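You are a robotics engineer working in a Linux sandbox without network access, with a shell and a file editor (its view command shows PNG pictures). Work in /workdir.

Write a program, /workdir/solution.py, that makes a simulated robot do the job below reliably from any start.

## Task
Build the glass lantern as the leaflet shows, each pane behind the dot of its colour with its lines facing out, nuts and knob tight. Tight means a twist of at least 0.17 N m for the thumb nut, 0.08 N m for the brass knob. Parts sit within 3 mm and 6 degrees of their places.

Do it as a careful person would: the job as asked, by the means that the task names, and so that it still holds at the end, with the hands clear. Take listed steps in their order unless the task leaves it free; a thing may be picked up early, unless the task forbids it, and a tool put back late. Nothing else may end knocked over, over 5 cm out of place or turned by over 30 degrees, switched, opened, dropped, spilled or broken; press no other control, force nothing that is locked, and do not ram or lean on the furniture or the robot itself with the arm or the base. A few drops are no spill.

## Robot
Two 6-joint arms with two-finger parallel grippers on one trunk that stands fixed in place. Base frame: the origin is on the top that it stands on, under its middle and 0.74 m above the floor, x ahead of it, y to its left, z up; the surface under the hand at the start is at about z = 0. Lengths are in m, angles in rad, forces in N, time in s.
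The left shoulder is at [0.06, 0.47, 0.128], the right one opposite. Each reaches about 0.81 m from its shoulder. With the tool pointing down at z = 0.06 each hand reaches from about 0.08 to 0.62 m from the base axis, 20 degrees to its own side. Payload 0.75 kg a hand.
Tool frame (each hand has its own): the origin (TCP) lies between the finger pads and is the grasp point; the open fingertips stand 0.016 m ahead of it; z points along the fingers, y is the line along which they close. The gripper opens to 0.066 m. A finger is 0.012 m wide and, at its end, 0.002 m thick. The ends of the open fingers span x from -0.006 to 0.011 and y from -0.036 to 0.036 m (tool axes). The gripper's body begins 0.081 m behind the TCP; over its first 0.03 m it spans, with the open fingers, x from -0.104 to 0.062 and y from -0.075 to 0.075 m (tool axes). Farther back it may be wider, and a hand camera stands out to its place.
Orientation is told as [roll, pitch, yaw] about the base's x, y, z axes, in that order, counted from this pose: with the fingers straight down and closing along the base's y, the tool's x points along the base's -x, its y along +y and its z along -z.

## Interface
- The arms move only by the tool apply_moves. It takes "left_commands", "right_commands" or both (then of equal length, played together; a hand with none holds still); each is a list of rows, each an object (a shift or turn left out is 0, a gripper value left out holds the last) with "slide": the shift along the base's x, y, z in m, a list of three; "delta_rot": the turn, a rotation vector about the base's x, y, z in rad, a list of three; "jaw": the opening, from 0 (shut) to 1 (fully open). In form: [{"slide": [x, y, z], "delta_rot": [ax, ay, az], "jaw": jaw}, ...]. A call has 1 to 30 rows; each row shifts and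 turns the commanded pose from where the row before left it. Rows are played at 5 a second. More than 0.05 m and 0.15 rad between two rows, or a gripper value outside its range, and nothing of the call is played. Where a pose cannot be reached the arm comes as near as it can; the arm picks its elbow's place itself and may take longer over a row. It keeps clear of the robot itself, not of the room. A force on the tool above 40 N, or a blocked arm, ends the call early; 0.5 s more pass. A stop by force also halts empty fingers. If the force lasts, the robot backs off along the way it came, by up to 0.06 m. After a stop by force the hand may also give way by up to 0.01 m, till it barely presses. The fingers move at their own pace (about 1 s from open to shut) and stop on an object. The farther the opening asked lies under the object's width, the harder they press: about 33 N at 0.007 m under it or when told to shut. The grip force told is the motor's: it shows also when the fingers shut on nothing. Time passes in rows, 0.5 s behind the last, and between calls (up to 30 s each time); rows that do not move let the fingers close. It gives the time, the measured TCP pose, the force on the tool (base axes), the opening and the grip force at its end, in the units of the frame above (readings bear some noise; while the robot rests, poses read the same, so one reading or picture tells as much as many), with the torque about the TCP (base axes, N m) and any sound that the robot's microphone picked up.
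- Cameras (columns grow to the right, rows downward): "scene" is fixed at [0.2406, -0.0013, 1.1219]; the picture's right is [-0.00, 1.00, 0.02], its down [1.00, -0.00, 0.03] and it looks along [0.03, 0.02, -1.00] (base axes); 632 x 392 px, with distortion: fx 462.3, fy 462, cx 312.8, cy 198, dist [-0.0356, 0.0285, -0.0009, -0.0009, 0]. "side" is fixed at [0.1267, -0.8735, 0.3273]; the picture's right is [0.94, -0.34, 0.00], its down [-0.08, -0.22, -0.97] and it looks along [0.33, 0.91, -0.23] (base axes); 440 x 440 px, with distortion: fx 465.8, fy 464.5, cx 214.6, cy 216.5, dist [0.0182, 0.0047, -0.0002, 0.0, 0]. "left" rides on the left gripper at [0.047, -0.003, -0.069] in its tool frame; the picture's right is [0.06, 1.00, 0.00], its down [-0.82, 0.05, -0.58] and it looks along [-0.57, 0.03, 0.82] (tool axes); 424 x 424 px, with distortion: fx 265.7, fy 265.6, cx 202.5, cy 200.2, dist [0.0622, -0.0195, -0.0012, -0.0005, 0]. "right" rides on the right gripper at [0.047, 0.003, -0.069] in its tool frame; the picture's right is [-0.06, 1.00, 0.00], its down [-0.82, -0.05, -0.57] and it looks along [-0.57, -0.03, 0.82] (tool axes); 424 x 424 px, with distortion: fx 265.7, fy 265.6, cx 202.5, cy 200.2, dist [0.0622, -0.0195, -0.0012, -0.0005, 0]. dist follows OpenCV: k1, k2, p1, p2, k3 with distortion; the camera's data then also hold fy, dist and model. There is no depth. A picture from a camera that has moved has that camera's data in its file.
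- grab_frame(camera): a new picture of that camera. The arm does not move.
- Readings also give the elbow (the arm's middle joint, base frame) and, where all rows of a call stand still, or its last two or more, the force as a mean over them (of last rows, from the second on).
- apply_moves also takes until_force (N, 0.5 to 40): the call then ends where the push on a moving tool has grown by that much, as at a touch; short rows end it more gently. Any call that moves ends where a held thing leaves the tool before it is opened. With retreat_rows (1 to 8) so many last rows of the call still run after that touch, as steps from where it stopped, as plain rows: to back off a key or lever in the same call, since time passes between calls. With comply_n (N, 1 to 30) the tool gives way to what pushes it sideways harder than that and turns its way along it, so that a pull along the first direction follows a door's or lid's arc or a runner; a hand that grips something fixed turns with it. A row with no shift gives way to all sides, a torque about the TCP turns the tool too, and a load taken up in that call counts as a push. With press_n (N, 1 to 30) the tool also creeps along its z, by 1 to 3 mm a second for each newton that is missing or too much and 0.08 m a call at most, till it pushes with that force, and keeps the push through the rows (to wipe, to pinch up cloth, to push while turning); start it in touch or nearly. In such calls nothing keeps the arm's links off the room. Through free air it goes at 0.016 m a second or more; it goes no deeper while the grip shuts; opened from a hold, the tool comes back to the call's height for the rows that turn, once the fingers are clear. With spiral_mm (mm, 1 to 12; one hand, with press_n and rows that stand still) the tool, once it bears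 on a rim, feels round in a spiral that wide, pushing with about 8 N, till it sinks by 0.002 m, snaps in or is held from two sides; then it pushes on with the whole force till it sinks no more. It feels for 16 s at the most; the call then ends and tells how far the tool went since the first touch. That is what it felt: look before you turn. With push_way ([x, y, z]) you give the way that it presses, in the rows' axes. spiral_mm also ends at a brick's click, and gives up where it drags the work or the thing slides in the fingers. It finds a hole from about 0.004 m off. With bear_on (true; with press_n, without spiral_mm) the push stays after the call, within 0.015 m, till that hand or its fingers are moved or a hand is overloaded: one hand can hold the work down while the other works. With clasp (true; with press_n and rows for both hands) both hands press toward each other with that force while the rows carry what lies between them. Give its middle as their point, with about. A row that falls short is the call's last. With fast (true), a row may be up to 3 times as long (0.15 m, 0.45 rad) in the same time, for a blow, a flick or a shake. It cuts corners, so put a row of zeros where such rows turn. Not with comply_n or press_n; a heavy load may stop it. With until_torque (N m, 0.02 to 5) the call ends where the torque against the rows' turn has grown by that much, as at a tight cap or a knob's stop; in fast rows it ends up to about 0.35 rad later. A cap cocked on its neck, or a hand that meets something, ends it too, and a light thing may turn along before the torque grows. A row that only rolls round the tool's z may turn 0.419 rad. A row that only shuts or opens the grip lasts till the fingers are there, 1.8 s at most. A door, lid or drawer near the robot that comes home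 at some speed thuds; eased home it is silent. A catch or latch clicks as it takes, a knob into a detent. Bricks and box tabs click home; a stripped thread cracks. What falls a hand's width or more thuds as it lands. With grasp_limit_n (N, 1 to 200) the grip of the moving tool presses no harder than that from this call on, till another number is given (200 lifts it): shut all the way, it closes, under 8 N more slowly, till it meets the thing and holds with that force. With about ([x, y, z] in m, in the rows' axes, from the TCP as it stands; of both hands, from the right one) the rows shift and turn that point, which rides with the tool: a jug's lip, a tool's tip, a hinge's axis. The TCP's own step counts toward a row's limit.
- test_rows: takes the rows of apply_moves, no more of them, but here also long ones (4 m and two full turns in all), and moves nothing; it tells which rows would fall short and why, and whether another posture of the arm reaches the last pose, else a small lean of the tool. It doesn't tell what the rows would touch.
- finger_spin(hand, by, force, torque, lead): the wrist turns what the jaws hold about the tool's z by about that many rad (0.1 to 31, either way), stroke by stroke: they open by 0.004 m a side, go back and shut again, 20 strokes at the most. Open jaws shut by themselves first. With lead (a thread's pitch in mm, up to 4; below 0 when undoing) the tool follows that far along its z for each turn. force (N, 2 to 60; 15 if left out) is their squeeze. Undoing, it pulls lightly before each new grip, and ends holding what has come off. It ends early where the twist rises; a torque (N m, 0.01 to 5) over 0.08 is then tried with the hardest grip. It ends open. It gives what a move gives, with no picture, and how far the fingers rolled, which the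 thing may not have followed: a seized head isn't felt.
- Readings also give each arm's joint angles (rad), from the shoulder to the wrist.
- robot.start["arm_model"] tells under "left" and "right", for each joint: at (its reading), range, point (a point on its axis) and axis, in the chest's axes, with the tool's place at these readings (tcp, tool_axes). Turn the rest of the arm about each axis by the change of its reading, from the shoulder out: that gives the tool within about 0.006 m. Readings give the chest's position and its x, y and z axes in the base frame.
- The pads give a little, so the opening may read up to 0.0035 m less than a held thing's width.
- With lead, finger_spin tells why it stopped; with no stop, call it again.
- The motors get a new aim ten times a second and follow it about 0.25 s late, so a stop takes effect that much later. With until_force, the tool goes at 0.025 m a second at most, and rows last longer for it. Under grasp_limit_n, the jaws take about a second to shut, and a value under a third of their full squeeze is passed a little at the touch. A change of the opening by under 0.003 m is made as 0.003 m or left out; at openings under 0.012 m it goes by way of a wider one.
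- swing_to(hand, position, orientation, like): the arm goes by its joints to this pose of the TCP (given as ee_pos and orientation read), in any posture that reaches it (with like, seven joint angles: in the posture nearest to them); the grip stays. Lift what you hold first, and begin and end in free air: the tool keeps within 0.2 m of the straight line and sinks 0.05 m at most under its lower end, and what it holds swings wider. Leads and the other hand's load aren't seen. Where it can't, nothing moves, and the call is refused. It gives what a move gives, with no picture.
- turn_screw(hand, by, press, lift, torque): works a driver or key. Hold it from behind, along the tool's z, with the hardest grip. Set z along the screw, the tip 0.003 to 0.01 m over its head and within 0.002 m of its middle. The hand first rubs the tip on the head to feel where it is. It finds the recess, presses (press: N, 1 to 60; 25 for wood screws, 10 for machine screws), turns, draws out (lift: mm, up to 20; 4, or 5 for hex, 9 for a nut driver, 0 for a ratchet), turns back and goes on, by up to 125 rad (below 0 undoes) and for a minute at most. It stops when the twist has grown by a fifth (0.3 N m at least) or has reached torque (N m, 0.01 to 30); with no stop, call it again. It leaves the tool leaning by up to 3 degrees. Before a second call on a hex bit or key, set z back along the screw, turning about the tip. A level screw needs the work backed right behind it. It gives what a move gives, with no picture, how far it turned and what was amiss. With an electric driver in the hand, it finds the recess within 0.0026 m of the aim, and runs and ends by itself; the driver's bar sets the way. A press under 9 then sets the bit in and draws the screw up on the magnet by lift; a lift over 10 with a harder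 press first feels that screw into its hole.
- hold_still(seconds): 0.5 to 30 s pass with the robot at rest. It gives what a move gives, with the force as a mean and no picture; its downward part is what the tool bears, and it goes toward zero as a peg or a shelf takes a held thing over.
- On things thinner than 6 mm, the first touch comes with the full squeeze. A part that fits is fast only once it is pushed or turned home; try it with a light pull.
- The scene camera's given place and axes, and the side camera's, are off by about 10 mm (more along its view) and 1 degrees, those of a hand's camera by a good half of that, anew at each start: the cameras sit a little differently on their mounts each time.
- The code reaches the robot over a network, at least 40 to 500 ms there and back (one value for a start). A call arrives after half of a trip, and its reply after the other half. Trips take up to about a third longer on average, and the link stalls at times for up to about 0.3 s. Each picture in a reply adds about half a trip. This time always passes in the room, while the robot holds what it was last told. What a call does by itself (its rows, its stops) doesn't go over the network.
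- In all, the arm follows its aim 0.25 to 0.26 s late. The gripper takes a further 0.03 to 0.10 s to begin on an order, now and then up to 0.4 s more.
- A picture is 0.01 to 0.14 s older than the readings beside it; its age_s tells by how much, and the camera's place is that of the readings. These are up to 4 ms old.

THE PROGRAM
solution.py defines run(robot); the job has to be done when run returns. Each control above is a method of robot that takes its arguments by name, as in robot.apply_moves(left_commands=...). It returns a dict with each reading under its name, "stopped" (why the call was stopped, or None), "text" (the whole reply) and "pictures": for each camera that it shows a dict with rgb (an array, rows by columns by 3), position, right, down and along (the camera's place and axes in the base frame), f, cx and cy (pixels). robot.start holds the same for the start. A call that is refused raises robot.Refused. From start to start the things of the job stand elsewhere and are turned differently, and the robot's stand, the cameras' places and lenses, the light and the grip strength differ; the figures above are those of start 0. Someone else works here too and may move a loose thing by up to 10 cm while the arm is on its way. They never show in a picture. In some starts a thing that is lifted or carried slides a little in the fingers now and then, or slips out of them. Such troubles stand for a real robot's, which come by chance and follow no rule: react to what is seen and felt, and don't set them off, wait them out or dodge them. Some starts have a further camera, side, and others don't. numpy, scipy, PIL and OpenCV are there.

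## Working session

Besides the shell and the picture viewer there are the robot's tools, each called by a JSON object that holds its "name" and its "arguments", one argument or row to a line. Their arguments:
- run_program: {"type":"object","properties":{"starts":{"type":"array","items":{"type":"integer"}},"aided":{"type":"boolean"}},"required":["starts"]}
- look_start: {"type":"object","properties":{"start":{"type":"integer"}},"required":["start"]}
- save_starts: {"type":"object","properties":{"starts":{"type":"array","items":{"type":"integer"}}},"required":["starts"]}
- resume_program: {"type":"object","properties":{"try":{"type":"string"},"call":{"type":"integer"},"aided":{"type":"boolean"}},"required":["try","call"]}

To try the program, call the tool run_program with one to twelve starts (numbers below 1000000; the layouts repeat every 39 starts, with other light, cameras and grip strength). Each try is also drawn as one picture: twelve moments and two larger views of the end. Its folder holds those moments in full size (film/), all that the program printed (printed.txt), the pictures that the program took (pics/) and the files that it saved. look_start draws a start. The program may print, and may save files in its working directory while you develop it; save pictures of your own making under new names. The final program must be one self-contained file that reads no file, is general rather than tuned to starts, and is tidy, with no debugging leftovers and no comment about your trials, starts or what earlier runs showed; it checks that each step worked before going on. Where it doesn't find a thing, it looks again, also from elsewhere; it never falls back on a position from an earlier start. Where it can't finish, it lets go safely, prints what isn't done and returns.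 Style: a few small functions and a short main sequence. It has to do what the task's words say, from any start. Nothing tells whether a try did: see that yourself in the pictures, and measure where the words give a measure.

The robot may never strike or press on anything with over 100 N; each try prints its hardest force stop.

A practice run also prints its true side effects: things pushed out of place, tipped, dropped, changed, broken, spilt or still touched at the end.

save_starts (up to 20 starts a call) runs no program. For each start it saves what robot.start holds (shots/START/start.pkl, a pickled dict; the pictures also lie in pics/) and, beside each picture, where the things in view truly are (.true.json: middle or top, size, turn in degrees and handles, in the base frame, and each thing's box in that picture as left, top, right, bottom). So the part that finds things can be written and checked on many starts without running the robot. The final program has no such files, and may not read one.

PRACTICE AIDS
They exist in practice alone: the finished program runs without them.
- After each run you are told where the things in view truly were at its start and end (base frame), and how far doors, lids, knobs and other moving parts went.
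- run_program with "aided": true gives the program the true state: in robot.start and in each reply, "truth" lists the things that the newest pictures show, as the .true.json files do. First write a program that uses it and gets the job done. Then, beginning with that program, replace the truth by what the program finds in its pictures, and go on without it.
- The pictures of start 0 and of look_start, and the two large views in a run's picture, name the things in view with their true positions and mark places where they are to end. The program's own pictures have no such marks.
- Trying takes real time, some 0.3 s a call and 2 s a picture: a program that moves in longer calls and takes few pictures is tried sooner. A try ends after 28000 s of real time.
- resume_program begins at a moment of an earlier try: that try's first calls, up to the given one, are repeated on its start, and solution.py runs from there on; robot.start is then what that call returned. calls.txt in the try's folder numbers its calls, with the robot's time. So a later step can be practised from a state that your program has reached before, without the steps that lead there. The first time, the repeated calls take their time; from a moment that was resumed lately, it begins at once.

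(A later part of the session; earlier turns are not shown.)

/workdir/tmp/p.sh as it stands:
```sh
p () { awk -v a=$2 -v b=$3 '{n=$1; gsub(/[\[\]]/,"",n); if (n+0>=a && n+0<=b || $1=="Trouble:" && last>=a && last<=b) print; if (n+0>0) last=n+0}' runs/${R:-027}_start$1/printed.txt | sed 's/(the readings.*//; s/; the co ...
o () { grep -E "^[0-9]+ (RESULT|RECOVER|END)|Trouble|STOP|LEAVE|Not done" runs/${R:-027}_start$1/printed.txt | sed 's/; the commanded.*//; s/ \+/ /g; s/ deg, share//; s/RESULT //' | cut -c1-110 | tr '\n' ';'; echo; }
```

{"name": "run_program", "arguments": {
  "starts": [99,101,104,107,108,109,110,111]
}}

```text
start 99: the program ran to its end; ended at 2789 s after 1535 calls; force stops 0; side effects: none; picture: runs/030_start99/film.png
truly, at the start (base frame, m): slate lantern base middle [0.296, -0.029, 0.072], turned 95.0 degrees; grooved post middle [0.206, 0.318, 0.067], turned 1.0 degrees; grooved post middle [0.206, 0.253, 0.067], turned 1.0 degrees; grooved post middle [0.207, 0.188, 0.067], turned 1.0 degrees; grooved post middle [0.266, 0.318, 0.067], turned 1.0 degrees; grooved post middle [0.266, 0.253, 0.067], turned 1.0 degrees; grooved post middle [0.267, 0.188, 0.067], turned 1.0 degrees; red pane middle [0.241, -0.312, 0.062], turned 177.0 degrees; orange pane middle [0.246, -0.192, 0.062], turned 177.0 degrees; yellow pane middle [0.238, -0.392, 0.062], turned 177.0 degrees; green pane middle [0.245, -0.232, 0.062], turned 177.0 degrees; blue pane middle [0.239, -0.352, 0.062], turned 177.0 degrees; purple pane middle [0.243, -0.272, 0.062], turned 177.0 degrees; glass candle cup middle [0.104, -0.13, 0.016], turned -174.0 degrees; votive candle middle [0.404, -0.469, 0.025], turned -160.0 degrees; top ring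 middle [0.437, 0.322, 0.02], turned -100.0 degrees
truly, at the end (base frame, m): slate lantern base middle [0.223, -0.044, 0.072], turned 71.0 degrees; grooved post middle [0.2, -0.113, 0.073], turned -108.0 degrees; grooved post middle [0.293, -0.03, 0.073], turned 10.0 degrees; grooved post middle [0.246, 0.024, 0.073], turned 71.0 degrees; grooved post middle [0.27, -0.098, 0.073], turned -49.0 degrees; grooved post middle [0.153, -0.059, 0.073], turned -169.0 degrees; grooved post middle [0.175, 0.01, 0.073], turned 132.0 degrees; red pane middle [0.281, -0.064, 0.075], turned 72.0 degrees; orange pane middle [0.27, -0.004, 0.075], turned 131.0 degrees; yellow pane middle [0.211, 0.017, 0.075], turned -168.0 degrees; green pane middle [0.164, -0.025, 0.075], turned -109.0 degrees; blue pane middle [0.176, -0.085, 0.075], turned -49.0 degrees; purple pane middle [0.235, -0.105, 0.075], turned 12.0 degrees; glass candle cup middle [0.224, -0.043, 0.036], turned 92.0 degrees; votive candle middle [0.223, -0.041, 0.05], turned -88.0 degrees; top ring middle [0.222, -0.044, 0.13], turned -169.0 degrees
m -0.2 -0.2 0.0
  1443 grip knob opening 0.0238 off 1.5 -0.3 3.1 h 1.9
  1469 TIGHT False push 11 did 5.00/5.11 moved -0.8 -0.5 -1.6 w 23.8 M 8 5 5 4 8 5 2 7 4 6 8 5 5 4 4 7 3 7 9 7 7 5 6 8 6
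  1477 M close_in 0.86/139 L 0.88/458 off 0.1 0.2 1.0 0.0 tilt 0.0 -0.0 | part 0.1 -0.5 -0.2 | base 0.1 -0.2 -0.1 -0.1 | cam -0.1 0.2 -0.1
  1478 grip knob opening 0.0238 off 0.9 0.3 0.2 h 1.0
  1505 TIGHT False push 11 did 5.20/5.22 moved -0.6 -0.2 -1.0 w 23.8 M 6 2 10 4 5 10 2 2 1 4 4 10 6 8 4 6 10 8 8 4 5 4 4 3 6 4
  1512 M close_in 0.86/122 L 0.88/442 off -0.0 0.2 0.3 0.0 tilt 0.0 -0.0 | part 0.6 -0.0 0.1 | base 0.1 -0.4 -0.1 0.1 | cam -0.0 0.2 0.0
  1513 grip knob opening 0.0238 off 0.4 1.1 0.1 h 0.3
  1524 TIGHT True push 11 did 1.78/5.12 moved -0.6 -0.4 -1.5 w 23.8 M 8 4 -1 1 7 9 10 17 19 25
  1529 M leave 0.86/135 L 0.85/505 off -0.1 0.0 -0.2 0.0 tilt 0.0 -0.0 | part 0.4 -0.6 -0.4 | base 0.4 -0.2 -0.2 -0.1 | cam 0.3 -0.2 -0.3
1529 RESULT knob [-0.1  0.  -0.2] 0.0 deg, share 0.86
1535 END

start 101: the program ran to its end; ended at 3234 s after 1594 calls; force stops 0; side effects: none; picture: runs/030_start101/film.png
truly, at the start (base frame, m): slate lantern base middle [0.271, -0.033, 0.072], turned 84.0 degrees; grooved post middle [0.273, 0.345, 0.067], turned -18.0 degrees; grooved post middle [0.253, 0.283, 0.067], turned -18.0 degrees; grooved post middle [0.233, 0.221, 0.067], turned -18.0 degrees; grooved post middle [0.33, 0.326, 0.067], turned -18.0 degrees; grooved post middle [0.31, 0.264, 0.067], turned -18.0 degrees; grooved post middle [0.29, 0.202, 0.067], turned -18.0 degrees; red pane middle [0.29, -0.295, 0.062], turned -180.0 degrees; orange pane middle [0.29, -0.175, 0.062], turned -180.0 degrees; yellow pane middle [0.29, -0.375, 0.062], turned -180.0 degrees; green pane middle [0.29, -0.215, 0.062], turned -180.0 degrees; blue pane middle [0.29, -0.335, 0.062], turned -180.0 degrees; purple pane middle [0.29, -0.255, 0.062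], turned -180.0 degrees; glass candle cup middle [0.095, -0.138, 0.016], turned -22.0 degrees; votive candle middle [0.408, -0.365, 0.025], turned 72.0 degrees; top ring middle [0.505, 0.381, 0.02], turned -73.0 degrees
truly, at the end (base frame, m): slate lantern base middle [0.218, -0.043, 0.072], turned 72.0 degrees; grooved post middle [0.289, -0.028, 0.073], turned 9.0 degrees; grooved post middle [0.196, -0.111, 0.073], turned -109.0 degrees; grooved post middle [0.17, 0.011, 0.073], turned 132.0 degrees; grooved post middle [0.241, 0.026, 0.073], turned 71.0 degrees; grooved post middle [0.267, -0.096, 0.073], turned -47.0 degrees; grooved post middle [0.148, -0.057, 0.073], turned -168.0 degrees; red pane middle [0.277, -0.061, 0.075], turned 72.0 degrees; orange pane middle [0.265, 0.0, 0.075], turned 132.0 degrees; yellow pane middle [0.206, 0.019, 0.075], turned -167.0 degrees; green pane middle [0.16, -0.023, 0.075], turned -108.0 degrees; blue pane middle [0.172, -0.083, 0.075], turned -48.0 degrees; purple pane middle [0.232, -0.103, 0.075], turned 12.0 degrees; glass candle cup middle [0.22, -0.042, 0.036], turned -99.0 degrees; votive candle middle [0.219, -0.043, 0.05], turned 129.0 degrees; top ring middle [0.219, -0.043, 0.13], turned -108.0 degrees
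.1 -0.0 -0.2
  1498 grip knob opening 0.0236 off -1.3 -1.1 -0.8 h 2.0
  1524 TIGHT False push 11 did 5.00/5.11 moved 0.3 -2.1 -3.3 w 23.6 M 9 7 6 6 9 7 8 5 3 6 6 7 4 5 4 2 4 3 8 8 2 2 7 9 6
  1533 M close_in 0.84/128 L 0.83/387 off -0.1 0.0 1.3 0.0 tilt 0.0 -0.0 | part -0.7 -0.3 0.3 | base -0.5 -0.1 0.3 -0.0 | cam -0.1 -0.1 0.3
  1534 grip knob opening 0.0240 off 0.3 0.4 -0.0 h 1.3
  1561 TIGHT False push 11 did 5.20/5.23 moved -0.6 0.1 -1.7 w 24.0 M 3 10 7 5 4 7 0 7 2 9 8 4 7 4 6 5 4 8 9 6 9 8 6 8 6 5
  1570 M close_in 0.72/127 L 0.81/374 off -0.3 -0.2 0.7 0.0 tilt 0.0 -0.0 | part 0.7 -0.7 0.1 | base 0.0 0.0 -0.2 0.1 | cam -0.1 0.2 -0.2
  1571 grip knob opening 0.0236 off -0.9 -0.7 0.8 h 0.7
  1583 TIGHT True push 11 did 1.78/5.14 moved 0.3 -0.8 -1.7 w 23.6 M 6 7 2 5 12 8 14 18 19 19 30
  1588 M leave 0.80/134 L 0.81/435 off -0.0 -0.2 -0.5 0.0 tilt -0.0 -0.0 | part 0.4 1.0 -0.4 | base 0.3 -0.2 0.1 0.0 | cam 0.4 -0.1 -0.0
1588 RESULT knob [-0.  -0.2 -0.5] 0.0 deg, share 0.80
1594 END

start 104: the program ran to its end; ended at 3418 s after 1779 calls; force stops 0; side effects: none; picture: runs/030_start104/film.png
truly, at the start (base frame, m): slate lantern base middle [0.233, 0.038, 0.072], turned 178.0 degrees; grooved post middle [0.203, 0.338, 0.067], turned 14.0 degrees; grooved post middle [0.219, 0.275, 0.067], turned 14.0 degrees; grooved post middle [0.235, 0.212, 0.067], turned 14.0 degrees; grooved post middle [0.261, 0.353, 0.067], turned 14.0 degrees; grooved post middle [0.277, 0.29, 0.067], turned 14.0 degrees; grooved post middle [0.293, 0.227, 0.067], turned 14.0 degrees; red pane middle [0.252, -0.318, 0.062], turned 178.0 degrees; orange pane middle [0.257, -0.198, 0.062], turned 178.0 degrees; yellow pane middle [0.248, -0.397, 0.062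], turned 178.0 degrees; green pane middle [0.255, -0.238, 0.062], turned 178.0 degrees; blue pane middle [0.25, -0.357, 0.062], turned 178.0 degrees; purple pane middle [0.253, -0.278, 0.062], turned 178.0 degrees; glass candle cup middle [0.461, -0.377, 0.016], turned -141.0 degrees; votive candle middle [0.156, -0.113, 0.025], turned 75.0 degrees; top ring middle [0.508, 0.359, 0.02], turned -97.0 degrees
truly, at the end (base frame, m): slate lantern base middle [0.197, -0.027, 0.072], turned -175.0 degrees; grooved post middle [0.269, -0.021, 0.073], turned 5.0 degrees; grooved post middle [0.155, 0.032, 0.073], turned 128.0 degrees; grooved post middle [0.168, -0.092, 0.073], turned -112.0 degrees; grooved post middle [0.228, 0.039, 0.073], turned 63.0 degrees; grooved post middle [0.126, -0.033, 0.073], turned -174.0 degrees; grooved post middle [0.238, -0.086, 0.073], turned -56.0 degrees; red pane middle [0.193, 0.036, 0.075], turned -175.0 degrees; orange pane middle [0.141, 0.0, 0.075], turned -116.0 degrees; yellow pane middle [0.147, -0.063, 0.075], turned -56.0 degrees; green pane middle [0.203, -0.089, 0.075], turned 4.0 degrees; blue pane middle [0.253, -0.054, 0.075], turned 65.0 degrees; purple pane middle [0.248, 0.008, 0.075], turned 125.0 degrees; glass candle cup middle [0.197, -0.025, 0.036], turned -152.0 degrees; votive candle middle [0.198, -0.025, 0.05], turned 20.0 degrees; top ring middle [0.198, -0.027, 0.13], turned -115.0 degrees
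3.8 M 2 4 10 7 0 6 2 5 3 5 3 8 5 3 5 7 4 8 10 2 3 6 3 3 4
  1715 M close_in 0.59/138 L 0.79/445 off 0.5 0.2 1.2 0.0 tilt 0.0 0.0 | part -0.3 -0.9 -0.2 | base 0.3 -0.3 -0.1 0.1 | cam 0.3 0.1 -0.0
  1719 M close_in 0.55/137 L 0.80/439 off 0.2 0.3 1.0 0.0 tilt 0.0 0.0 | part -0.3 -0.3 -0.1 | base -0.1 0.0 0.0 0.1 | cam 0.1 -0.1 -0.1
  1720 grip knob opening 0.0236 off -0.7 -0.1 -0.3 h 1.0
  1747 TIGHT False push 11 did 5.19/5.22 moved 0.9 -0.9 -1.6 w 23.6 M 4 5 4 5 7 3 8 8 6 6 0 2 2 7 6 4 3 5 1 5 9 0 3 7 2 2
  1755 M close_in 0.63/139 L 0.76/438 off 0.1 0.4 0.4 0.0 tilt 0.0 0.0 | part -0.2 -0.9 0.2 | base -0.3 -0.5 0.0 -0.1 | cam -0.4 0.1 0.2
  1756 grip knob opening 0.0238 off 0.2 -0.9 -0.5 h 0.4
  1768 TIGHT True push 11 did 1.88/5.14 moved 0.3 -0.5 -2.2 w 23.6 M 4 4 5 3 4 8 9 13 20 20 29
  1773 M leave 0.72/134 L 0.78/488 off -0.2 -0.1 -0.2 0.0 tilt 0.0 -0.0 | part 0.1 0.7 -0.5 | base -0.1 0.5 -0.3 -0.2 | cam 0.2 0.7 -0.3
1773 RESULT knob [-0.2 -0.1 -0.2] 0.0 deg, share 0.72
1779 END

start 107: the program ran to its end; ended at 2236 s after 1298 calls; force stops 0; side effects: lantern pane orange is still touched; picture: runs/030_start107/film.png
truly, at the start (base frame, m): slate lantern base middle [0.351, -0.017, 0.072], turned -99.0 degrees; grooved post middle [0.298, 0.365, 0.067], turned 1.0 degrees; grooved post middle [0.299, 0.3, 0.067], turned 1.0 degrees; grooved post middle [0.301, 0.235, 0.067], turned 1.0 degrees; grooved post middle [0.358, 0.366, 0.067], turned 1.0 degrees; grooved post middle [0.359, 0.301, 0.067], turned 1.0 degrees; grooved post middle [0.361, 0.236, 0.067], turned 1.0 degrees; red pane middle [0.232, -0.303, 0.062], turned 172.0 degrees; orange pane middle [0.249, -0.184, 0.062], turned 172.0 degrees; yellow pane middle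 [0.221, -0.382, 0.062], turned 172.0 degrees; green pane middle [0.244, -0.224, 0.062], turned 172.0 degrees; blue pane middle [0.227, -0.342, 0.062], turned 172.0 degrees; purple pane middle [0.238, -0.263, 0.062], turned 172.0 degrees; glass candle cup middle [0.108, 0.025, 0.016], turned -94.0 degrees; votive candle middle [0.472, -0.415, 0.025], turned 73.0 degrees; top ring middle [0.54, 0.367, 0.02], turned -93.0 degrees
truly, at the end (base frame, m): slate lantern base middle [0.234, -0.054, 0.072], turned -115.0 degrees; grooved post middle [0.275, -0.113, 0.073], turned -55.0 degrees; grooved post middle [0.204, -0.119, 0.073], turned -115.0 degrees; grooved post middle [0.264, 0.012, 0.073], turned 63.0 degrees; grooved post middle [0.163, -0.06, 0.078], turned -36.0 degrees; grooved post middle [0.306, -0.048, 0.073], turned 3.0 degrees; grooved post middle [0.193, 0.006, 0.073], turned 123.0 degrees; red pane middle [0.177, -0.025, 0.075], turned -118.0 degrees; orange pane middle [0.187, -0.095, 0.203], turned -54.0 degrees; yellow pane middle [0.221, -0.384, 0.062], turned 172.0 degrees; green pane middle [0.243, -0.226, 0.062], turned 172.0 degrees; blue pane middle [0.285, -0.018, 0.075], turned 126.0 degrees; purple pane middle [0.229, 0.009, 0.075], turned -174.0 degrees; glass candle cup middle [0.235, -0.053, 0.036], turned -59.0 degrees; votive candle middle [0.234, -0.052, 0.05], turned 123.0 degrees; top ring middle [0.54, 0.367, 0.02], turned -93.0 degrees
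 -0.2 0.1 0.3
  1261 LINED probe [-1.  0.] off [-1.37 -0.05  3.8 ] turn 0.1 tilt [-0.2 -0.1] [-0.8  5.6  5.3]
  1264 M lower 0.59/106 L 0.83/790 off -3.1 -1.9 102.9 -0.1 tilt 1.6 -0.3 | part -1.5 2.9 1.2 | base 0.1 0.1 -0.4 -0.0 | cam 0.2 -0.1 -0.6
  1267 M line_up 0.87/107 L 0.82/821 off 3.5 1.7 103.8 0.0 tilt 2.3 1.8 | part -1.7 2.0 -0.2 | base -0.0 -0.2 0.1 -0.0 | cam -0.0 -0.2 0.2
Trouble: the right arm does not get there
1268 RECOVER
Trouble: the right arm does not get there
1272 RECOVER
Trouble: the right arm does not get there
Not done: orange pane, yellow pane, green pane, top ring, thumb nut 1, thumb nut 2, thumb nut 3, cap, knob
Trouble: the right arm does not get there
1280 RECOVER
Trouble: the right arm does not get there
1284 RECOVER
Trouble: the right arm does not get there
1288 RECOVER
Trouble: no free way for the right arm
1292 RECOVER
Trouble: no free way for the right arm
1295 RECOVER
Trouble: no free way for the right arm
Not done: the hands are not parked
1298 END

start 108: the program ran to its end; ended at 4056 s after 1965 calls; force stops 0; side effects: none; picture: runs/030_start108/film.png
truly, at the start (base frame, m): slate lantern base middle [0.354, 0.016, 0.072], turned 77.0 degrees; grooved post middle [0.254, 0.336, 0.067], turned -20.0 degrees; grooved post middle [0.232, 0.275, 0.067], turned -20.0 degrees; grooved post middle [0.209, 0.214, 0.067], turned -20.0 degrees; grooved post middle [0.31, 0.315, 0.067], turned -20.0 degrees; grooved post middle [0.288, 0.254, 0.067], turned -20.0 degrees; grooved post middle [0.265, 0.193, 0.067], turned -20.0 degrees; red pane middle [0.254, -0.325, 0.062], turned 175.0 degrees; orange pane middle [0.264, -0.205, 0.062], turned 175.0 degrees; yellow pane middle [0.247, -0.404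, 0.062], turned 175.0 degrees; green pane middle [0.261, -0.245, 0.062], turned 175.0 degrees; blue pane middle [0.25, -0.365, 0.062], turned 175.0 degrees; purple pane middle [0.257, -0.285, 0.062], turned 175.0 degrees; glass candle cup middle [0.174, -0.086, 0.016], turned 47.0 degrees; votive candle middle [0.531, -0.379, 0.025], turned 142.0 degrees; top ring middle [0.524, 0.362, 0.02], turned -112.0 degrees
truly, at the end (base frame, m): slate lantern base middle [0.221, -0.035, 0.072], turned 88.0 degrees; grooved post middle [0.284, -0.001, 0.073], turned 30.0 degrees; grooved post middle [0.157, -0.07, 0.073], turned -150.0 degrees; grooved post middle [0.218, -0.107, 0.073], turned -92.0 degrees; grooved post middle [0.223, 0.036, 0.073], turned 90.0 degrees; grooved post middle [0.16, 0.002, 0.073], turned 148.0 degrees; grooved post middle [0.282, -0.074, 0.073], turned -32.0 degrees; red pane middle [0.283, -0.037, 0.075], turned 88.0 degrees; orange pane middle [0.253, 0.018, 0.075], turned 148.0 degrees; yellow pane middle [0.192, 0.019, 0.075], turned -152.0 degrees; green pane middle [0.158, -0.034, 0.075], turned -91.0 degrees; blue pane middle [0.187, -0.088, 0.075], turned -32.0 degrees; purple pane middle [0.249, -0.09, 0.075], turned 28.0 degrees; glass candle cup middle [0.221, -0.036, 0.036], turned -147.0 degrees; votive candle middle [0.22, -0.036, 0.05], turned -160.0 degrees; top ring middle [0.221, -0.036, 0.13], turned -152.0 degrees
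rt -0.4 -1.3 0.2 | base 0.0 -0.6 0.0 0.0 | cam 0.0 -0.4 -0.1
  1900 M close_in 0.79/137 L 0.85/453 off -0.3 0.1 1.2 0.0 tilt 0.0 0.0 | part -0.2 -0.0 -0.3 | base -0.0 0.2 -0.2 0.0 | cam -0.0 0.2 -0.3
  1901 grip knob opening 0.0238 off -1.0 1.1 -0.2 h 1.2
  1928 TIGHT False push 11 did 5.20/5.19 moved 0.6 -1.2 -2.0 w 23.4 M 3 7 3 5 5 1 8 6 3 5 6 6 6 5 3 7 3 3 7 4 4 5 5 6 4 7
  1938 M close_in 0.72/123 L 0.85/447 off -0.4 0.3 0.3 0.0 tilt 0.0 0.0 | part -0.4 -1.1 -0.0 | base 0.1 -0.3 0.1 -0.0 | cam 0.3 -0.0 0.1
  1942 M close_in 0.72/133 L 0.84/446 off -0.3 0.2 0.3 0.0 tilt 0.0 0.0 | part -0.5 -0.1 0.2 | base -0.2 -0.1 0.2 0.0 | cam -0.3 0.0 0.1
  1943 grip knob opening 0.0238 off -0.5 -0.7 1.1 h 0.3
  1954 TIGHT True push 11 did 1.68/5.09 moved 0.7 0.0 -0.7 w 23.8 M 4 6 3 6 2 12 15 20 16 34
  1959 M leave 0.75/135 L 0.84/517 off 0.4 -0.3 -0.4 0.0 tilt 0.0 -0.0 | part 0.9 0.0 -0.9 | base 1.5 0.1 -0.5 0.3 | cam 1.5 0.1 -0.5
1959 RESULT knob [ 0.4 -0.3 -0.4] 0.0 deg, share 0.75
1965 END

start 109: the program ran to its end; ended at 2387 s after 1023 calls; force stops 0; side effects: none; picture: runs/030_start109/film.png
truly, at the start (base frame, m): slate lantern base middle [0.221, -0.011, 0.072], turned 7.0 degrees; grooved post middle [0.299, 0.358, 0.067], turned -27.0 degrees; grooved post middle [0.27, 0.299, 0.067], turned -27.0 degrees; grooved post middle [0.241, 0.241, 0.067], turned -27.0 degrees; grooved post middle [0.353, 0.331, 0.067], turned -27.0 degrees; grooved post middle [0.324, 0.273, 0.067], turned -27.0 degrees; grooved post middle [0.295, 0.214, 0.067], turned -27.0 degrees; red pane middle [0.244, -0.309, 0.062], turned 164.0 degrees; orange pane middle [0.277, -0.194, 0.062], turned 164.0 degrees; yellow pane middle [0.221, -0.386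, 0.062], turned 164.0 degrees; green pane middle [0.266, -0.232, 0.062], turned 164.0 degrees; blue pane middle [0.233, -0.348, 0.062], turned 164.0 degrees; purple pane middle [0.255, -0.271, 0.062], turned 164.0 degrees; glass candle cup middle [0.468, -0.137, 0.016], turned 120.0 degrees; votive candle middle [0.389, -0.186, 0.025], turned 21.0 degrees; top ring middle [0.575, 0.363, 0.02], turned -63.0 degrees
truly, at the end (base frame, m): slate lantern base middle [0.214, -0.03, 0.072], turned 9.0 degrees; grooved post middle [0.299, 0.358, 0.067], turned -27.0 degrees; grooved post middle [0.142, -0.041, 0.073], turned -171.0 degrees; grooved post middle [0.168, 0.026, 0.073], turned 128.0 degrees; grooved post middle [0.352, 0.332, 0.067], turned -27.0 degrees; grooved post middle [0.188, -0.097, 0.073], turned -111.0 degrees; grooved post middle [0.24, 0.037, 0.073], turned 68.0 degrees; red pane middle [0.244, -0.309, 0.062], turned 164.0 degrees; orange pane middle [0.277, -0.194, 0.062], turned 164.0 degrees; yellow pane middle [0.221, -0.386, 0.062], turned 164.0 degrees; green pane middle [0.266, -0.232, 0.062], turned 164.0 degrees; blue pane middle [0.233, -0.348, 0.062], turned 164.0 degrees; purple pane middle [0.255, -0.271, 0.062], turned 164.0 degrees; glass candle cup middle [0.215, -0.03, 0.036], turned 130.0 degrees; votive candle middle [0.214, -0.029, 0.05], turned 45.0 degrees; top ring middle [0.575, 0.363, 0.02], turned -63.0 degrees
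K complete 17s ring(580,358,16) cap(521,-338,-1) nut(372,100,0) nut(251,375,13) nut(200,321,13) knob(405,-372,0)
938 ---- post 5
  938 plan post  left cost 1.13 lean -0.35 q5 0.06 -> -0.42  (0.1s)
  938 plan post  left cost 0.70 lean 0.46 q5 -1.69 -> -2.50  (0.0s)
  942 fit standing/take post 0.59 n[130] -0.0 -0.7 1.2 -0.0 -0.0 0.4
Trouble: the post is no longer where it was seen
942 RECOVER
  1013 LANTERN 0.2 0.0 -0.0 0.0 0.0 0.0 1s
1013 STOCK complete 17s ring(580,358,17) cap(521,-338,0) nut(372,100,0) nut(251,376,15) nut(200,321,13) knob(405,-372,0)
1013 ---- post 5
  1013 plan post  left cost 1.13 lean -0.35 q5 0.11 -> -0.42  (0.1s)
  1013 plan post  left cost 0.70 lean 0.46 q5 -1.66 -> -2.50  (0.1s)
  1017 fit standing/take post 0.59 n[129] -0.2 -0.2 0.1 0.0 -0.0 -1.4
Trouble: the post is no longer where it was seen
Not done: post 5, post 6, yellow pane, green pane, blue pane, purple pane, red pane, orange pane, top ring, thumb nut 1, thumb nut 2, thumb nut 3, cap, knob
1023 END

start 110: the program ran to its end; ended at 1754 s after 1025 calls; force stops 11, the hardest at 67 N; side effects: lantern nut is still touched; picture: runs/030_start110/film.png
truly, at the start (base frame, m): slate lantern base middle [0.176, 0.024, 0.072], turned 8.0 degrees; grooved post middle [0.254, 0.371, 0.067], turned -5.0 degrees; grooved post middle [0.248, 0.306, 0.067], turned -5.0 degrees; grooved post middle [0.242, 0.241, 0.067], turned -5.0 degrees; grooved post middle [0.313, 0.365, 0.067], turned -5.0 degrees; grooved post middle [0.308, 0.301, 0.067], turned -5.0 degrees; grooved post middle [0.302, 0.236, 0.067], turned -5.0 degrees; red pane middle [0.264, -0.27, 0.062], turned 178.0 degrees; orange pane middle [0.269, -0.15, 0.062], turned 178.0 degrees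; yellow pane middle [0.261, -0.35, 0.062], turned 178.0 degrees; green pane middle [0.268, -0.19, 0.062], turned 178.0 degrees; blue pane middle [0.263, -0.31, 0.062], turned 178.0 degrees; purple pane middle [0.266, -0.23, 0.062], turned 178.0 degrees; glass candle cup middle [0.512, -0.252, 0.016], turned -3.0 degrees; votive candle middle [0.37, -0.313, 0.025], turned 81.0 degrees; top ring middle [0.512, 0.396, 0.02], turned -83.0 degrees
truly, at the end (base frame, m): slate lantern base middle [0.2, -0.017, 0.072], turned -1.0 degrees; grooved post middle [0.165, 0.046, 0.073], turned 119.0 degrees; grooved post middle [0.273, -0.018, 0.073], turned -2.0 degrees; grooved post middle [0.128, -0.016, 0.073], turned -180.0 degrees; grooved post middle [0.237, 0.045, 0.073], turned 60.0 degrees; grooved post middle [0.235, -0.08, 0.073], turned -62.0 degrees; grooved post middle [0.163, -0.078, 0.073], turned -118.0 degrees; red pane middle [0.199, -0.078, 0.075], turned -2.0 degrees; orange pane middle [0.255, -0.048, 0.075], turned 58.0 degrees; yellow pane middle [0.256, 0.013, 0.075], turned 119.0 degrees; green pane middle [0.202, 0.045, 0.075], turned 179.0 degrees; blue pane middle [0.147, 0.015, 0.075], turned -121.0 degrees; purple pane middle [0.146, -0.048, 0.075], turned -62.0 degrees; glass candle cup middle [0.2, -0.018, 0.036], turned 24.0 degrees; votive candle middle [0.2, -0.017, 0.05], turned 140.0 degrees; top ring middle [0.2, -0.017, 0.13], turned -121.0 degrees
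stop); the commanded pose is now the measured one
Trouble: stopped in row 9 (left hand): the force on the tool passed its limit at 48 N (the readings are from after the stop); the commanded pose is now the measured one
1015 RECOVER
  [1020] STOP apply_moves stopped in row 9 (left hand): the force on the tool passed its limit at 67 N (the readings are from after the stop); the commanded pose is now the measured one
Trouble: stopped in row 9 (left hand): the force on the tool passed its limit at 67 N (the readings are from after the stop); the commanded pose is now the measured one
1020 RECOVER
  [1025] STOP apply_moves stopped in row 9 (left hand): the force on the tool passed its limit at 48 N (the readings are from after the stop); the commanded pose is now the measured one
Trouble: stopped in row 9 (left hand): the force on the tool passed its limit at 48 N (the readings are from after the stop); the commanded pose is now the measured one
Not done: the hands are not parked
1025 END

start 111: the program ran to its end; ended at 3198 s after 1919 calls; force stops 0; side effects: none; picture: runs/030_start111/film.png
truly, at the start (base frame, m): slate lantern base middle [0.334, -0.063, 0.072], turned -16.0 degrees; grooved post middle [0.275, 0.307, 0.067], turned -31.0 degrees; grooved post middle [0.241, 0.252, 0.067], turned -31.0 degrees; grooved post middle [0.207, 0.196, 0.067], turned -31.0 degrees; grooved post middle [0.326, 0.276, 0.067], turned -31.0 degrees; grooved post middle [0.292, 0.221, 0.067], turned -31.0 degrees; grooved post middle [0.258, 0.165, 0.067], turned -31.0 degrees; red pane middle [0.238, -0.369, 0.062], turned 160.0 degrees; orange pane middle [0.279, -0.256, 0.062], turned 160.0 degrees; yellow pane middle [0.212, -0.441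, 0.062], turned 160.0 degrees; green pane middle [0.266, -0.293, 0.062], turned 160.0 degrees; blue pane middle [0.225, -0.406, 0.062], turned 160.0 degrees; purple pane middle [0.252, -0.331, 0.062], turned 160.0 degrees; glass candle cup middle [0.127, -0.034, 0.016], turned -93.0 degrees; votive candle middle [0.436, -0.29, 0.025], turned -20.0 degrees; top ring middle [0.532, 0.3, 0.02], turned -73.0 degrees
truly, at the end (base frame, m): slate lantern base middle [0.22, -0.041, 0.072], turned -15.0 degrees; grooved post middle [0.169, -0.091, 0.073], turned -136.0 degrees; grooved post middle [0.238, -0.111, 0.073], turned -76.0 degrees; grooved post middle [0.272, 0.01, 0.073], turned 44.0 degrees; grooved post middle [0.151, -0.021, 0.073], turned 165.0 degrees; grooved post middle [0.29, -0.06, 0.073], turned -17.0 degrees; grooved post middle [0.202, 0.029, 0.073], turned 104.0 degrees; red pane middle [0.203, -0.1, 0.075], turned -16.0 degrees; orange pane middle [0.264, -0.085, 0.075], turned 45.0 degrees; yellow pane middle [0.281, -0.026, 0.075], turned 104.0 degrees; green pane middle [0.238, 0.018, 0.075], turned 165.0 degrees; blue pane middle [0.176, 0.003, 0.075], turned -135.0 degrees; purple pane middle [0.16, -0.055, 0.075], turned -76.0 degrees; glass candle cup middle [0.22, -0.041, 0.036], turned -153.0 degrees; votive candle middle [0.22, -0.041, 0.05], turned 25.0 degrees; top ring middle [0.22, -0.041, 0.13], turned -136.0 degrees
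rt 0.5 -0.1 0.6 | base 0.2 -0.2 0.1 0.0 | cam 0.2 -0.2 0.2
  1858 M close_in 0.72/134 L 0.82/396 off 0.0 0.2 1.2 0.0 tilt 0.0 0.0 | part -0.0 -0.3 -0.4 | base -0.0 -0.0 -0.1 0.0 | cam -0.0 -0.1 -0.1
  1861 M close_in 0.64/126 L 0.82/393 off 0.1 0.2 1.2 0.0 tilt 0.0 0.0 | part -0.1 -0.2 -0.0 | base -0.1 -0.1 0.0 0.0 | cam -0.1 -0.1 0.0
  1862 grip knob opening 0.0237 off 0.8 -0.2 1.8 h 1.2
  1888 TIGHT False push 11 did 5.01/5.10 moved -0.7 -0.1 -1.2 w 23.8 M 5 1 3 6 3 7 4 7 4 4 4 5 2 4 6 4 8 4 7 5 10 9 8 1 3
  1896 M close_in 0.64/139 L 0.81/382 off 0.0 0.3 0.5 0.0 tilt 0.0 0.0 | part 0.4 -0.4 -0.1 | base 0.1 0.2 -0.2 0.1 | cam 0.2 0.4 -0.3
  1897 grip knob opening 0.0238 off -0.1 -0.8 0.5 h 0.5
  1908 TIGHT True push 11 did 1.68/5.19 moved -0.2 -0.5 -0.4 w 23.8 M 6 5 5 3 7 7 14 21 20 29
  1913 M leave 0.77/134 L 0.78/424 off -0.0 -0.2 -0.2 0.0 tilt 0.0 -0.0 | part -0.8 0.1 -0.4 | base -0.3 0.1 0.0 -0.3 | cam -0.3 0.2 0.0
1913 RESULT knob [-0.  -0.2 -0.2] 0.0 deg, share 0.77
1919 END
```

```bash
cd /workdir; . tmp/p.sh; export R=030; for s in 99 101 104 107 108 109 110 111; do echo "== $s"; o $s | sed 's/\[[^]]*\] [-0-9.]* 0\.[0-9]*;/;/g; s/STOP apply_moves stopped in//g; s/(the rea[^;]*;/;/g' | cut -c1-900; grep "TIGHT True" runs/030_start$s/printed.txt | sed 's/ M .* \(\S* \S* \S* \S* \S* \S* \S* \S* \S* \S* \S* \S*\)$/ M .. \1/'; done
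```

```text
== 99
258 cup ;292 candle ;323 post 1 ;355 post 2 ;390 post 3 ;428 post 4 ;482 post 5 ;514 post 6 ;555 red pane ;597 orange pane ;648 yellow pane ;684 green pane ;720 blue pane ;767 purple pane ;799 top ring ;950 thumb nut 1 ;1113 thumb nut 2 ;1330 thumb nut 3 ;1357 cap ;1529 knob ;1535 END ;
  945 TIGHT True push 0 did 5.28/5.46 moved -0.4 -0.0 -0.7 w 22.3 M .. 6 10 5 7 7 7 15 14 15 24 30 38
  1108 TIGHT True push 0 did 0.38/5.51 moved -0.0 -0.1 -0.0 w 22.3 M 19 31 39
  1325 TIGHT True push 0 did 0.86/4.85 moved 1.3 -2.6 0.1 w 22.7 M 6 9 26 32 35 29
  1524 TIGHT True push 11 did 1.78/5.12 moved -0.6 -0.4 -1.5 w 23.8 M 8 4 -1 1 7 9 10 17 19 25
== 101
258 cup ;292 candle ;331 post 1 ;365 post 2 ;396 post 3 ;430 post 4 ;464 post 5 ;496 post 6 ;534 red pane ;570 orange pane ;609 yellow pane ;648 green pane ;684 blue pane ;727 purple pane ;755 top ring ;925 thumb nut 1 ;1115 thumb nut 2 ;1308 thumb nut 3 ;1335 cap ;Trouble: the knob is no longer where it was seen;1338 RECOVER;1588 knob ;1594 END ;
  920 TIGHT True push 0 did 0.67/4.85 moved -1.0 0.2 0.4 w 22.4 M 6 24 27 32 39
  1110 TIGHT True push 0 did 5.27/5.50 moved 1.5 -1.4 -0.6 w 22.4 M .. 5 10 5 5 7 5 1 8 14 23 26 38
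  1303 TIGHT True push 0 did 0.68/4.78 moved 1.2 -2.4 -0.2 w 22.4 M 11 27 32 33 27
  1583 TIGHT True push 11 did 1.78/5.14 moved 0.3 -0.8 -1.7 w 23.6 M 6 7 2 5 12 8 14 18 19 19 30
== 104
259 cup ;299 candle ;339 post 1 ;379 post 2 ;458 post 3 ;502 post 4 ;Trouble: no post was found;502 RECOVER;609 post 5 ;658 post 6 ;698 blue pane ;743 purple pane ;782 red pane ;824 orange pane ;870 yellow pane ;911 green pane ;954 top ring ; [989]  row 4 (left hand): the torque grew by the amount asked;1174 thumb nut 1 ;1372 thumb nut 2 ;1554 thumb nut 3 ;1585 cap ;1773 knob ;1779 END ;
  1169 TIGHT True push 0 did 0.57/5.54 moved 0.2 -0.1 0.2 w 22.3 M 19 20 28 30 48
  1367 TIGHT True push 0 did 2.67/3.93 moved -0.6 -1.4 -0.6 w 22.2 M .. 1 6 10 13 8 6 4 5 10 23 34 43
  1549 TIGHT True push 0 did 0.57/5.52 moved -0.3 0.1 0.0 w 22.2 M 7 19 32 40
  1768 TIGHT True push 11 did 1.88/5.14 moved 0.3 -0.5 -2.2 w 23.6 M 4 4 5 3 4 8 9 13 20 20 29
== 107
262 cup ;293 candle ;333 post 1 ;364 post 2 ;405 post 3 ;454 post 4 ;500 post 5 ;537 post 6 ;579 blue pane ;618 purple pane ;657 red pane ;Trouble: the orange pane does not go in;899 RECOVER;Trouble: no free way for the right arm;904 RECOVER;Trouble: the orange pane does not go in;1198 RECOVER;Trouble: the right arm does not get there;1268 RECOVER;Trouble: the right arm does not get there;1272 RECOVER;Trouble: the right arm does not get there;Not done: orange pane, yellow pane, green pane, top ring, thumb nut 1, thumb nut 2, thumb nut 3, cap, knob;Trouble: the right arm does not get there;1280 RECOVER;Trouble: the right arm does not get there;1284 RECOVER;Trouble: the right arm does not get there;1288 RECOVER;Trouble: no free way for the right arm;1292 RECOVER;Trouble: no free way for the right arm;1295 RECOVER;Trouble: no free way for the right arm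;Not done: the hands are not parked;129
== 108
Trouble: the cup is no longer where it was seen;252 RECOVER;365 cup ;396 candle ;427 post 1 ;458 post 2 ;488 post 3 ;526 post 4 ;566 post 5 ;741 post 6 ;805 red pane ;845 orange pane ;884 yellow pane ;926 green pane ;984 blue pane ;1027 purple pane ;1076 top ring ;1330 thumb nut 1 ;1539 thumb nut 2 ;1733 thumb nut 3 ;1764 cap ;1959 knob ;1965 END ;
  1325 TIGHT True push 0 did 2.07/5.55 moved -0.1 -0.2 -0.3 w 22.4 M 9 7 4 7 7 8 9 5 19 22 31 42
  1534 TIGHT True push 0 did 0.57/5.53 moved -0.6 0.4 -0.0 w 22.1 M 13 12 31 41
  1728 TIGHT True push 0 did 0.28/4.82 moved 0.2 -0.1 0.2 w 22.4 M 35 47
  1954 TIGHT True push 11 did 1.68/5.09 moved 0.7 0.0 -0.7 w 23.8 M 4 6 3 6 2 12 15 20 16 34
== 109
Trouble: the cup is no longer where it was seen;215 RECOVER;318 cup ;349 candle ;383 post 1 ;421 post 2 ;453 post 3 ;Trouble: the post is no longer where it was seen;456 RECOVER;Trouble: the post is no longer where it was seen;531 RECOVER;637 post 4 ;Trouble: the post is no longer where it was seen;641 RECOVER;Trouble: the post is no longer where it was seen;716 RECOVER;Trouble: the post is no longer where it was seen;792 RECOVER;Trouble: the post is no longer where it was seen;867 RECOVER;Trouble: the post is no longer where it was seen;942 RECOVER;Trouble: the post is no longer where it was seen;Not done: post 5, post 6, yellow pane, green pane, blue pane, purple pane, red pane, orange pane, top ring, th;1023 END ;
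== 110
240 cup ;268 candle ;299 post 1 ;340 post 2 ;385 post 3 ;425 post 4 ;457 post 5 ;488 post 6 ;533 yellow pane ;575 green pane ;616 blue pane ;656 purple pane ;707 red pane ;747 orange pane ;784 top ring ;956 thumb nut 1 ;Trouble: no free way for the left arm;970 RECOVER; [975]  row 10 (left hand): the force on the tool passed its limit at 65 N ;Trouble: stopped in row 10 (left hand): the force on the tool passed its limit at 65 N ;975 RECOVER; [980]  row 9 (left hand): the force on the tool passed its limit at 67 N ;Trouble: stopped in row 9 (left hand): the force on the tool passed its limit at 67 N ;980 RECOVER; [985]  row 8 (left hand): the force on the tool passed its limit at 40 N ;Trouble: stopped in row 8 (left hand): the force on the tool passed its limit at 40 N ;985 RECOVER; [990]  row 9 (left hand): the force on the tool passed its limit at 48 N ;Trouble: stopped in row 9 (left
  951 TIGHT True push 0 did 0.47/5.54 moved -0.3 0.1 -0.2 w 22.2 M 26 26 34 42
== 111
299 cup ;327 candle ;Trouble: the post is no longer where it was seen;330 RECOVER;432 post 1 ;463 post 2 ;504 post 3 ;547 post 4 ;Trouble: no post was found;547 RECOVER;739 post 5 ;771 post 6 ;819 yellow pane ;870 green pane ;912 blue pane ;954 purple pane ;998 red pane ;1041 orange pane ;1072 top ring ; [1140]  row 30 (left hand): the torque grew by the amount asked;1249 thumb nut 1 ;1455 thumb nut 2 ;1700 thumb nut 3 ;1732 cap ;1913 knob ;1919 END ;
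  1244 TIGHT True push 0 did 1.38/5.54 moved 1.5 -1.1 -0.2 w 22.3 M 7 7 12 11 11 20 35 43
  1450 TIGHT True push 0 did 0.37/5.46 moved -0.1 0.3 -0.1 w 22.3 M 30 34 47
  1695 TIGHT True push 0 did 0.77/4.84 moved 0.2 -0.5 0.2 w 22.3 M 8 12 27 35 42
  1908 TIGHT True push 11 did 1.68/5.19 moved -0.2 -0.5 -0.4 w 23.8 M 6 5 5 3 7 7 14 21 20 29
```

```bash
cd /workdir && wc -l src/* && ls
```

```text
  141 src/a_geometry.py
  195 src/b_arm.py
  198 src/c_vision.py
  122 src/d_shapes.py
   65 src/e_calibrate.py
  115 src/f_bench.py
  284 src/g_find.py
  228 src/h_handle.py
  151 src/i_base.py
  400 src/j_build.py
 1899 total
__pycache__
build.sh
dev
dryall.sh
pics
py
runs
shots
solution.py
src
src_026
src_028
src_029
src_030
src_ctx4
start0
tmp
tools.py
tools_edit.py
```

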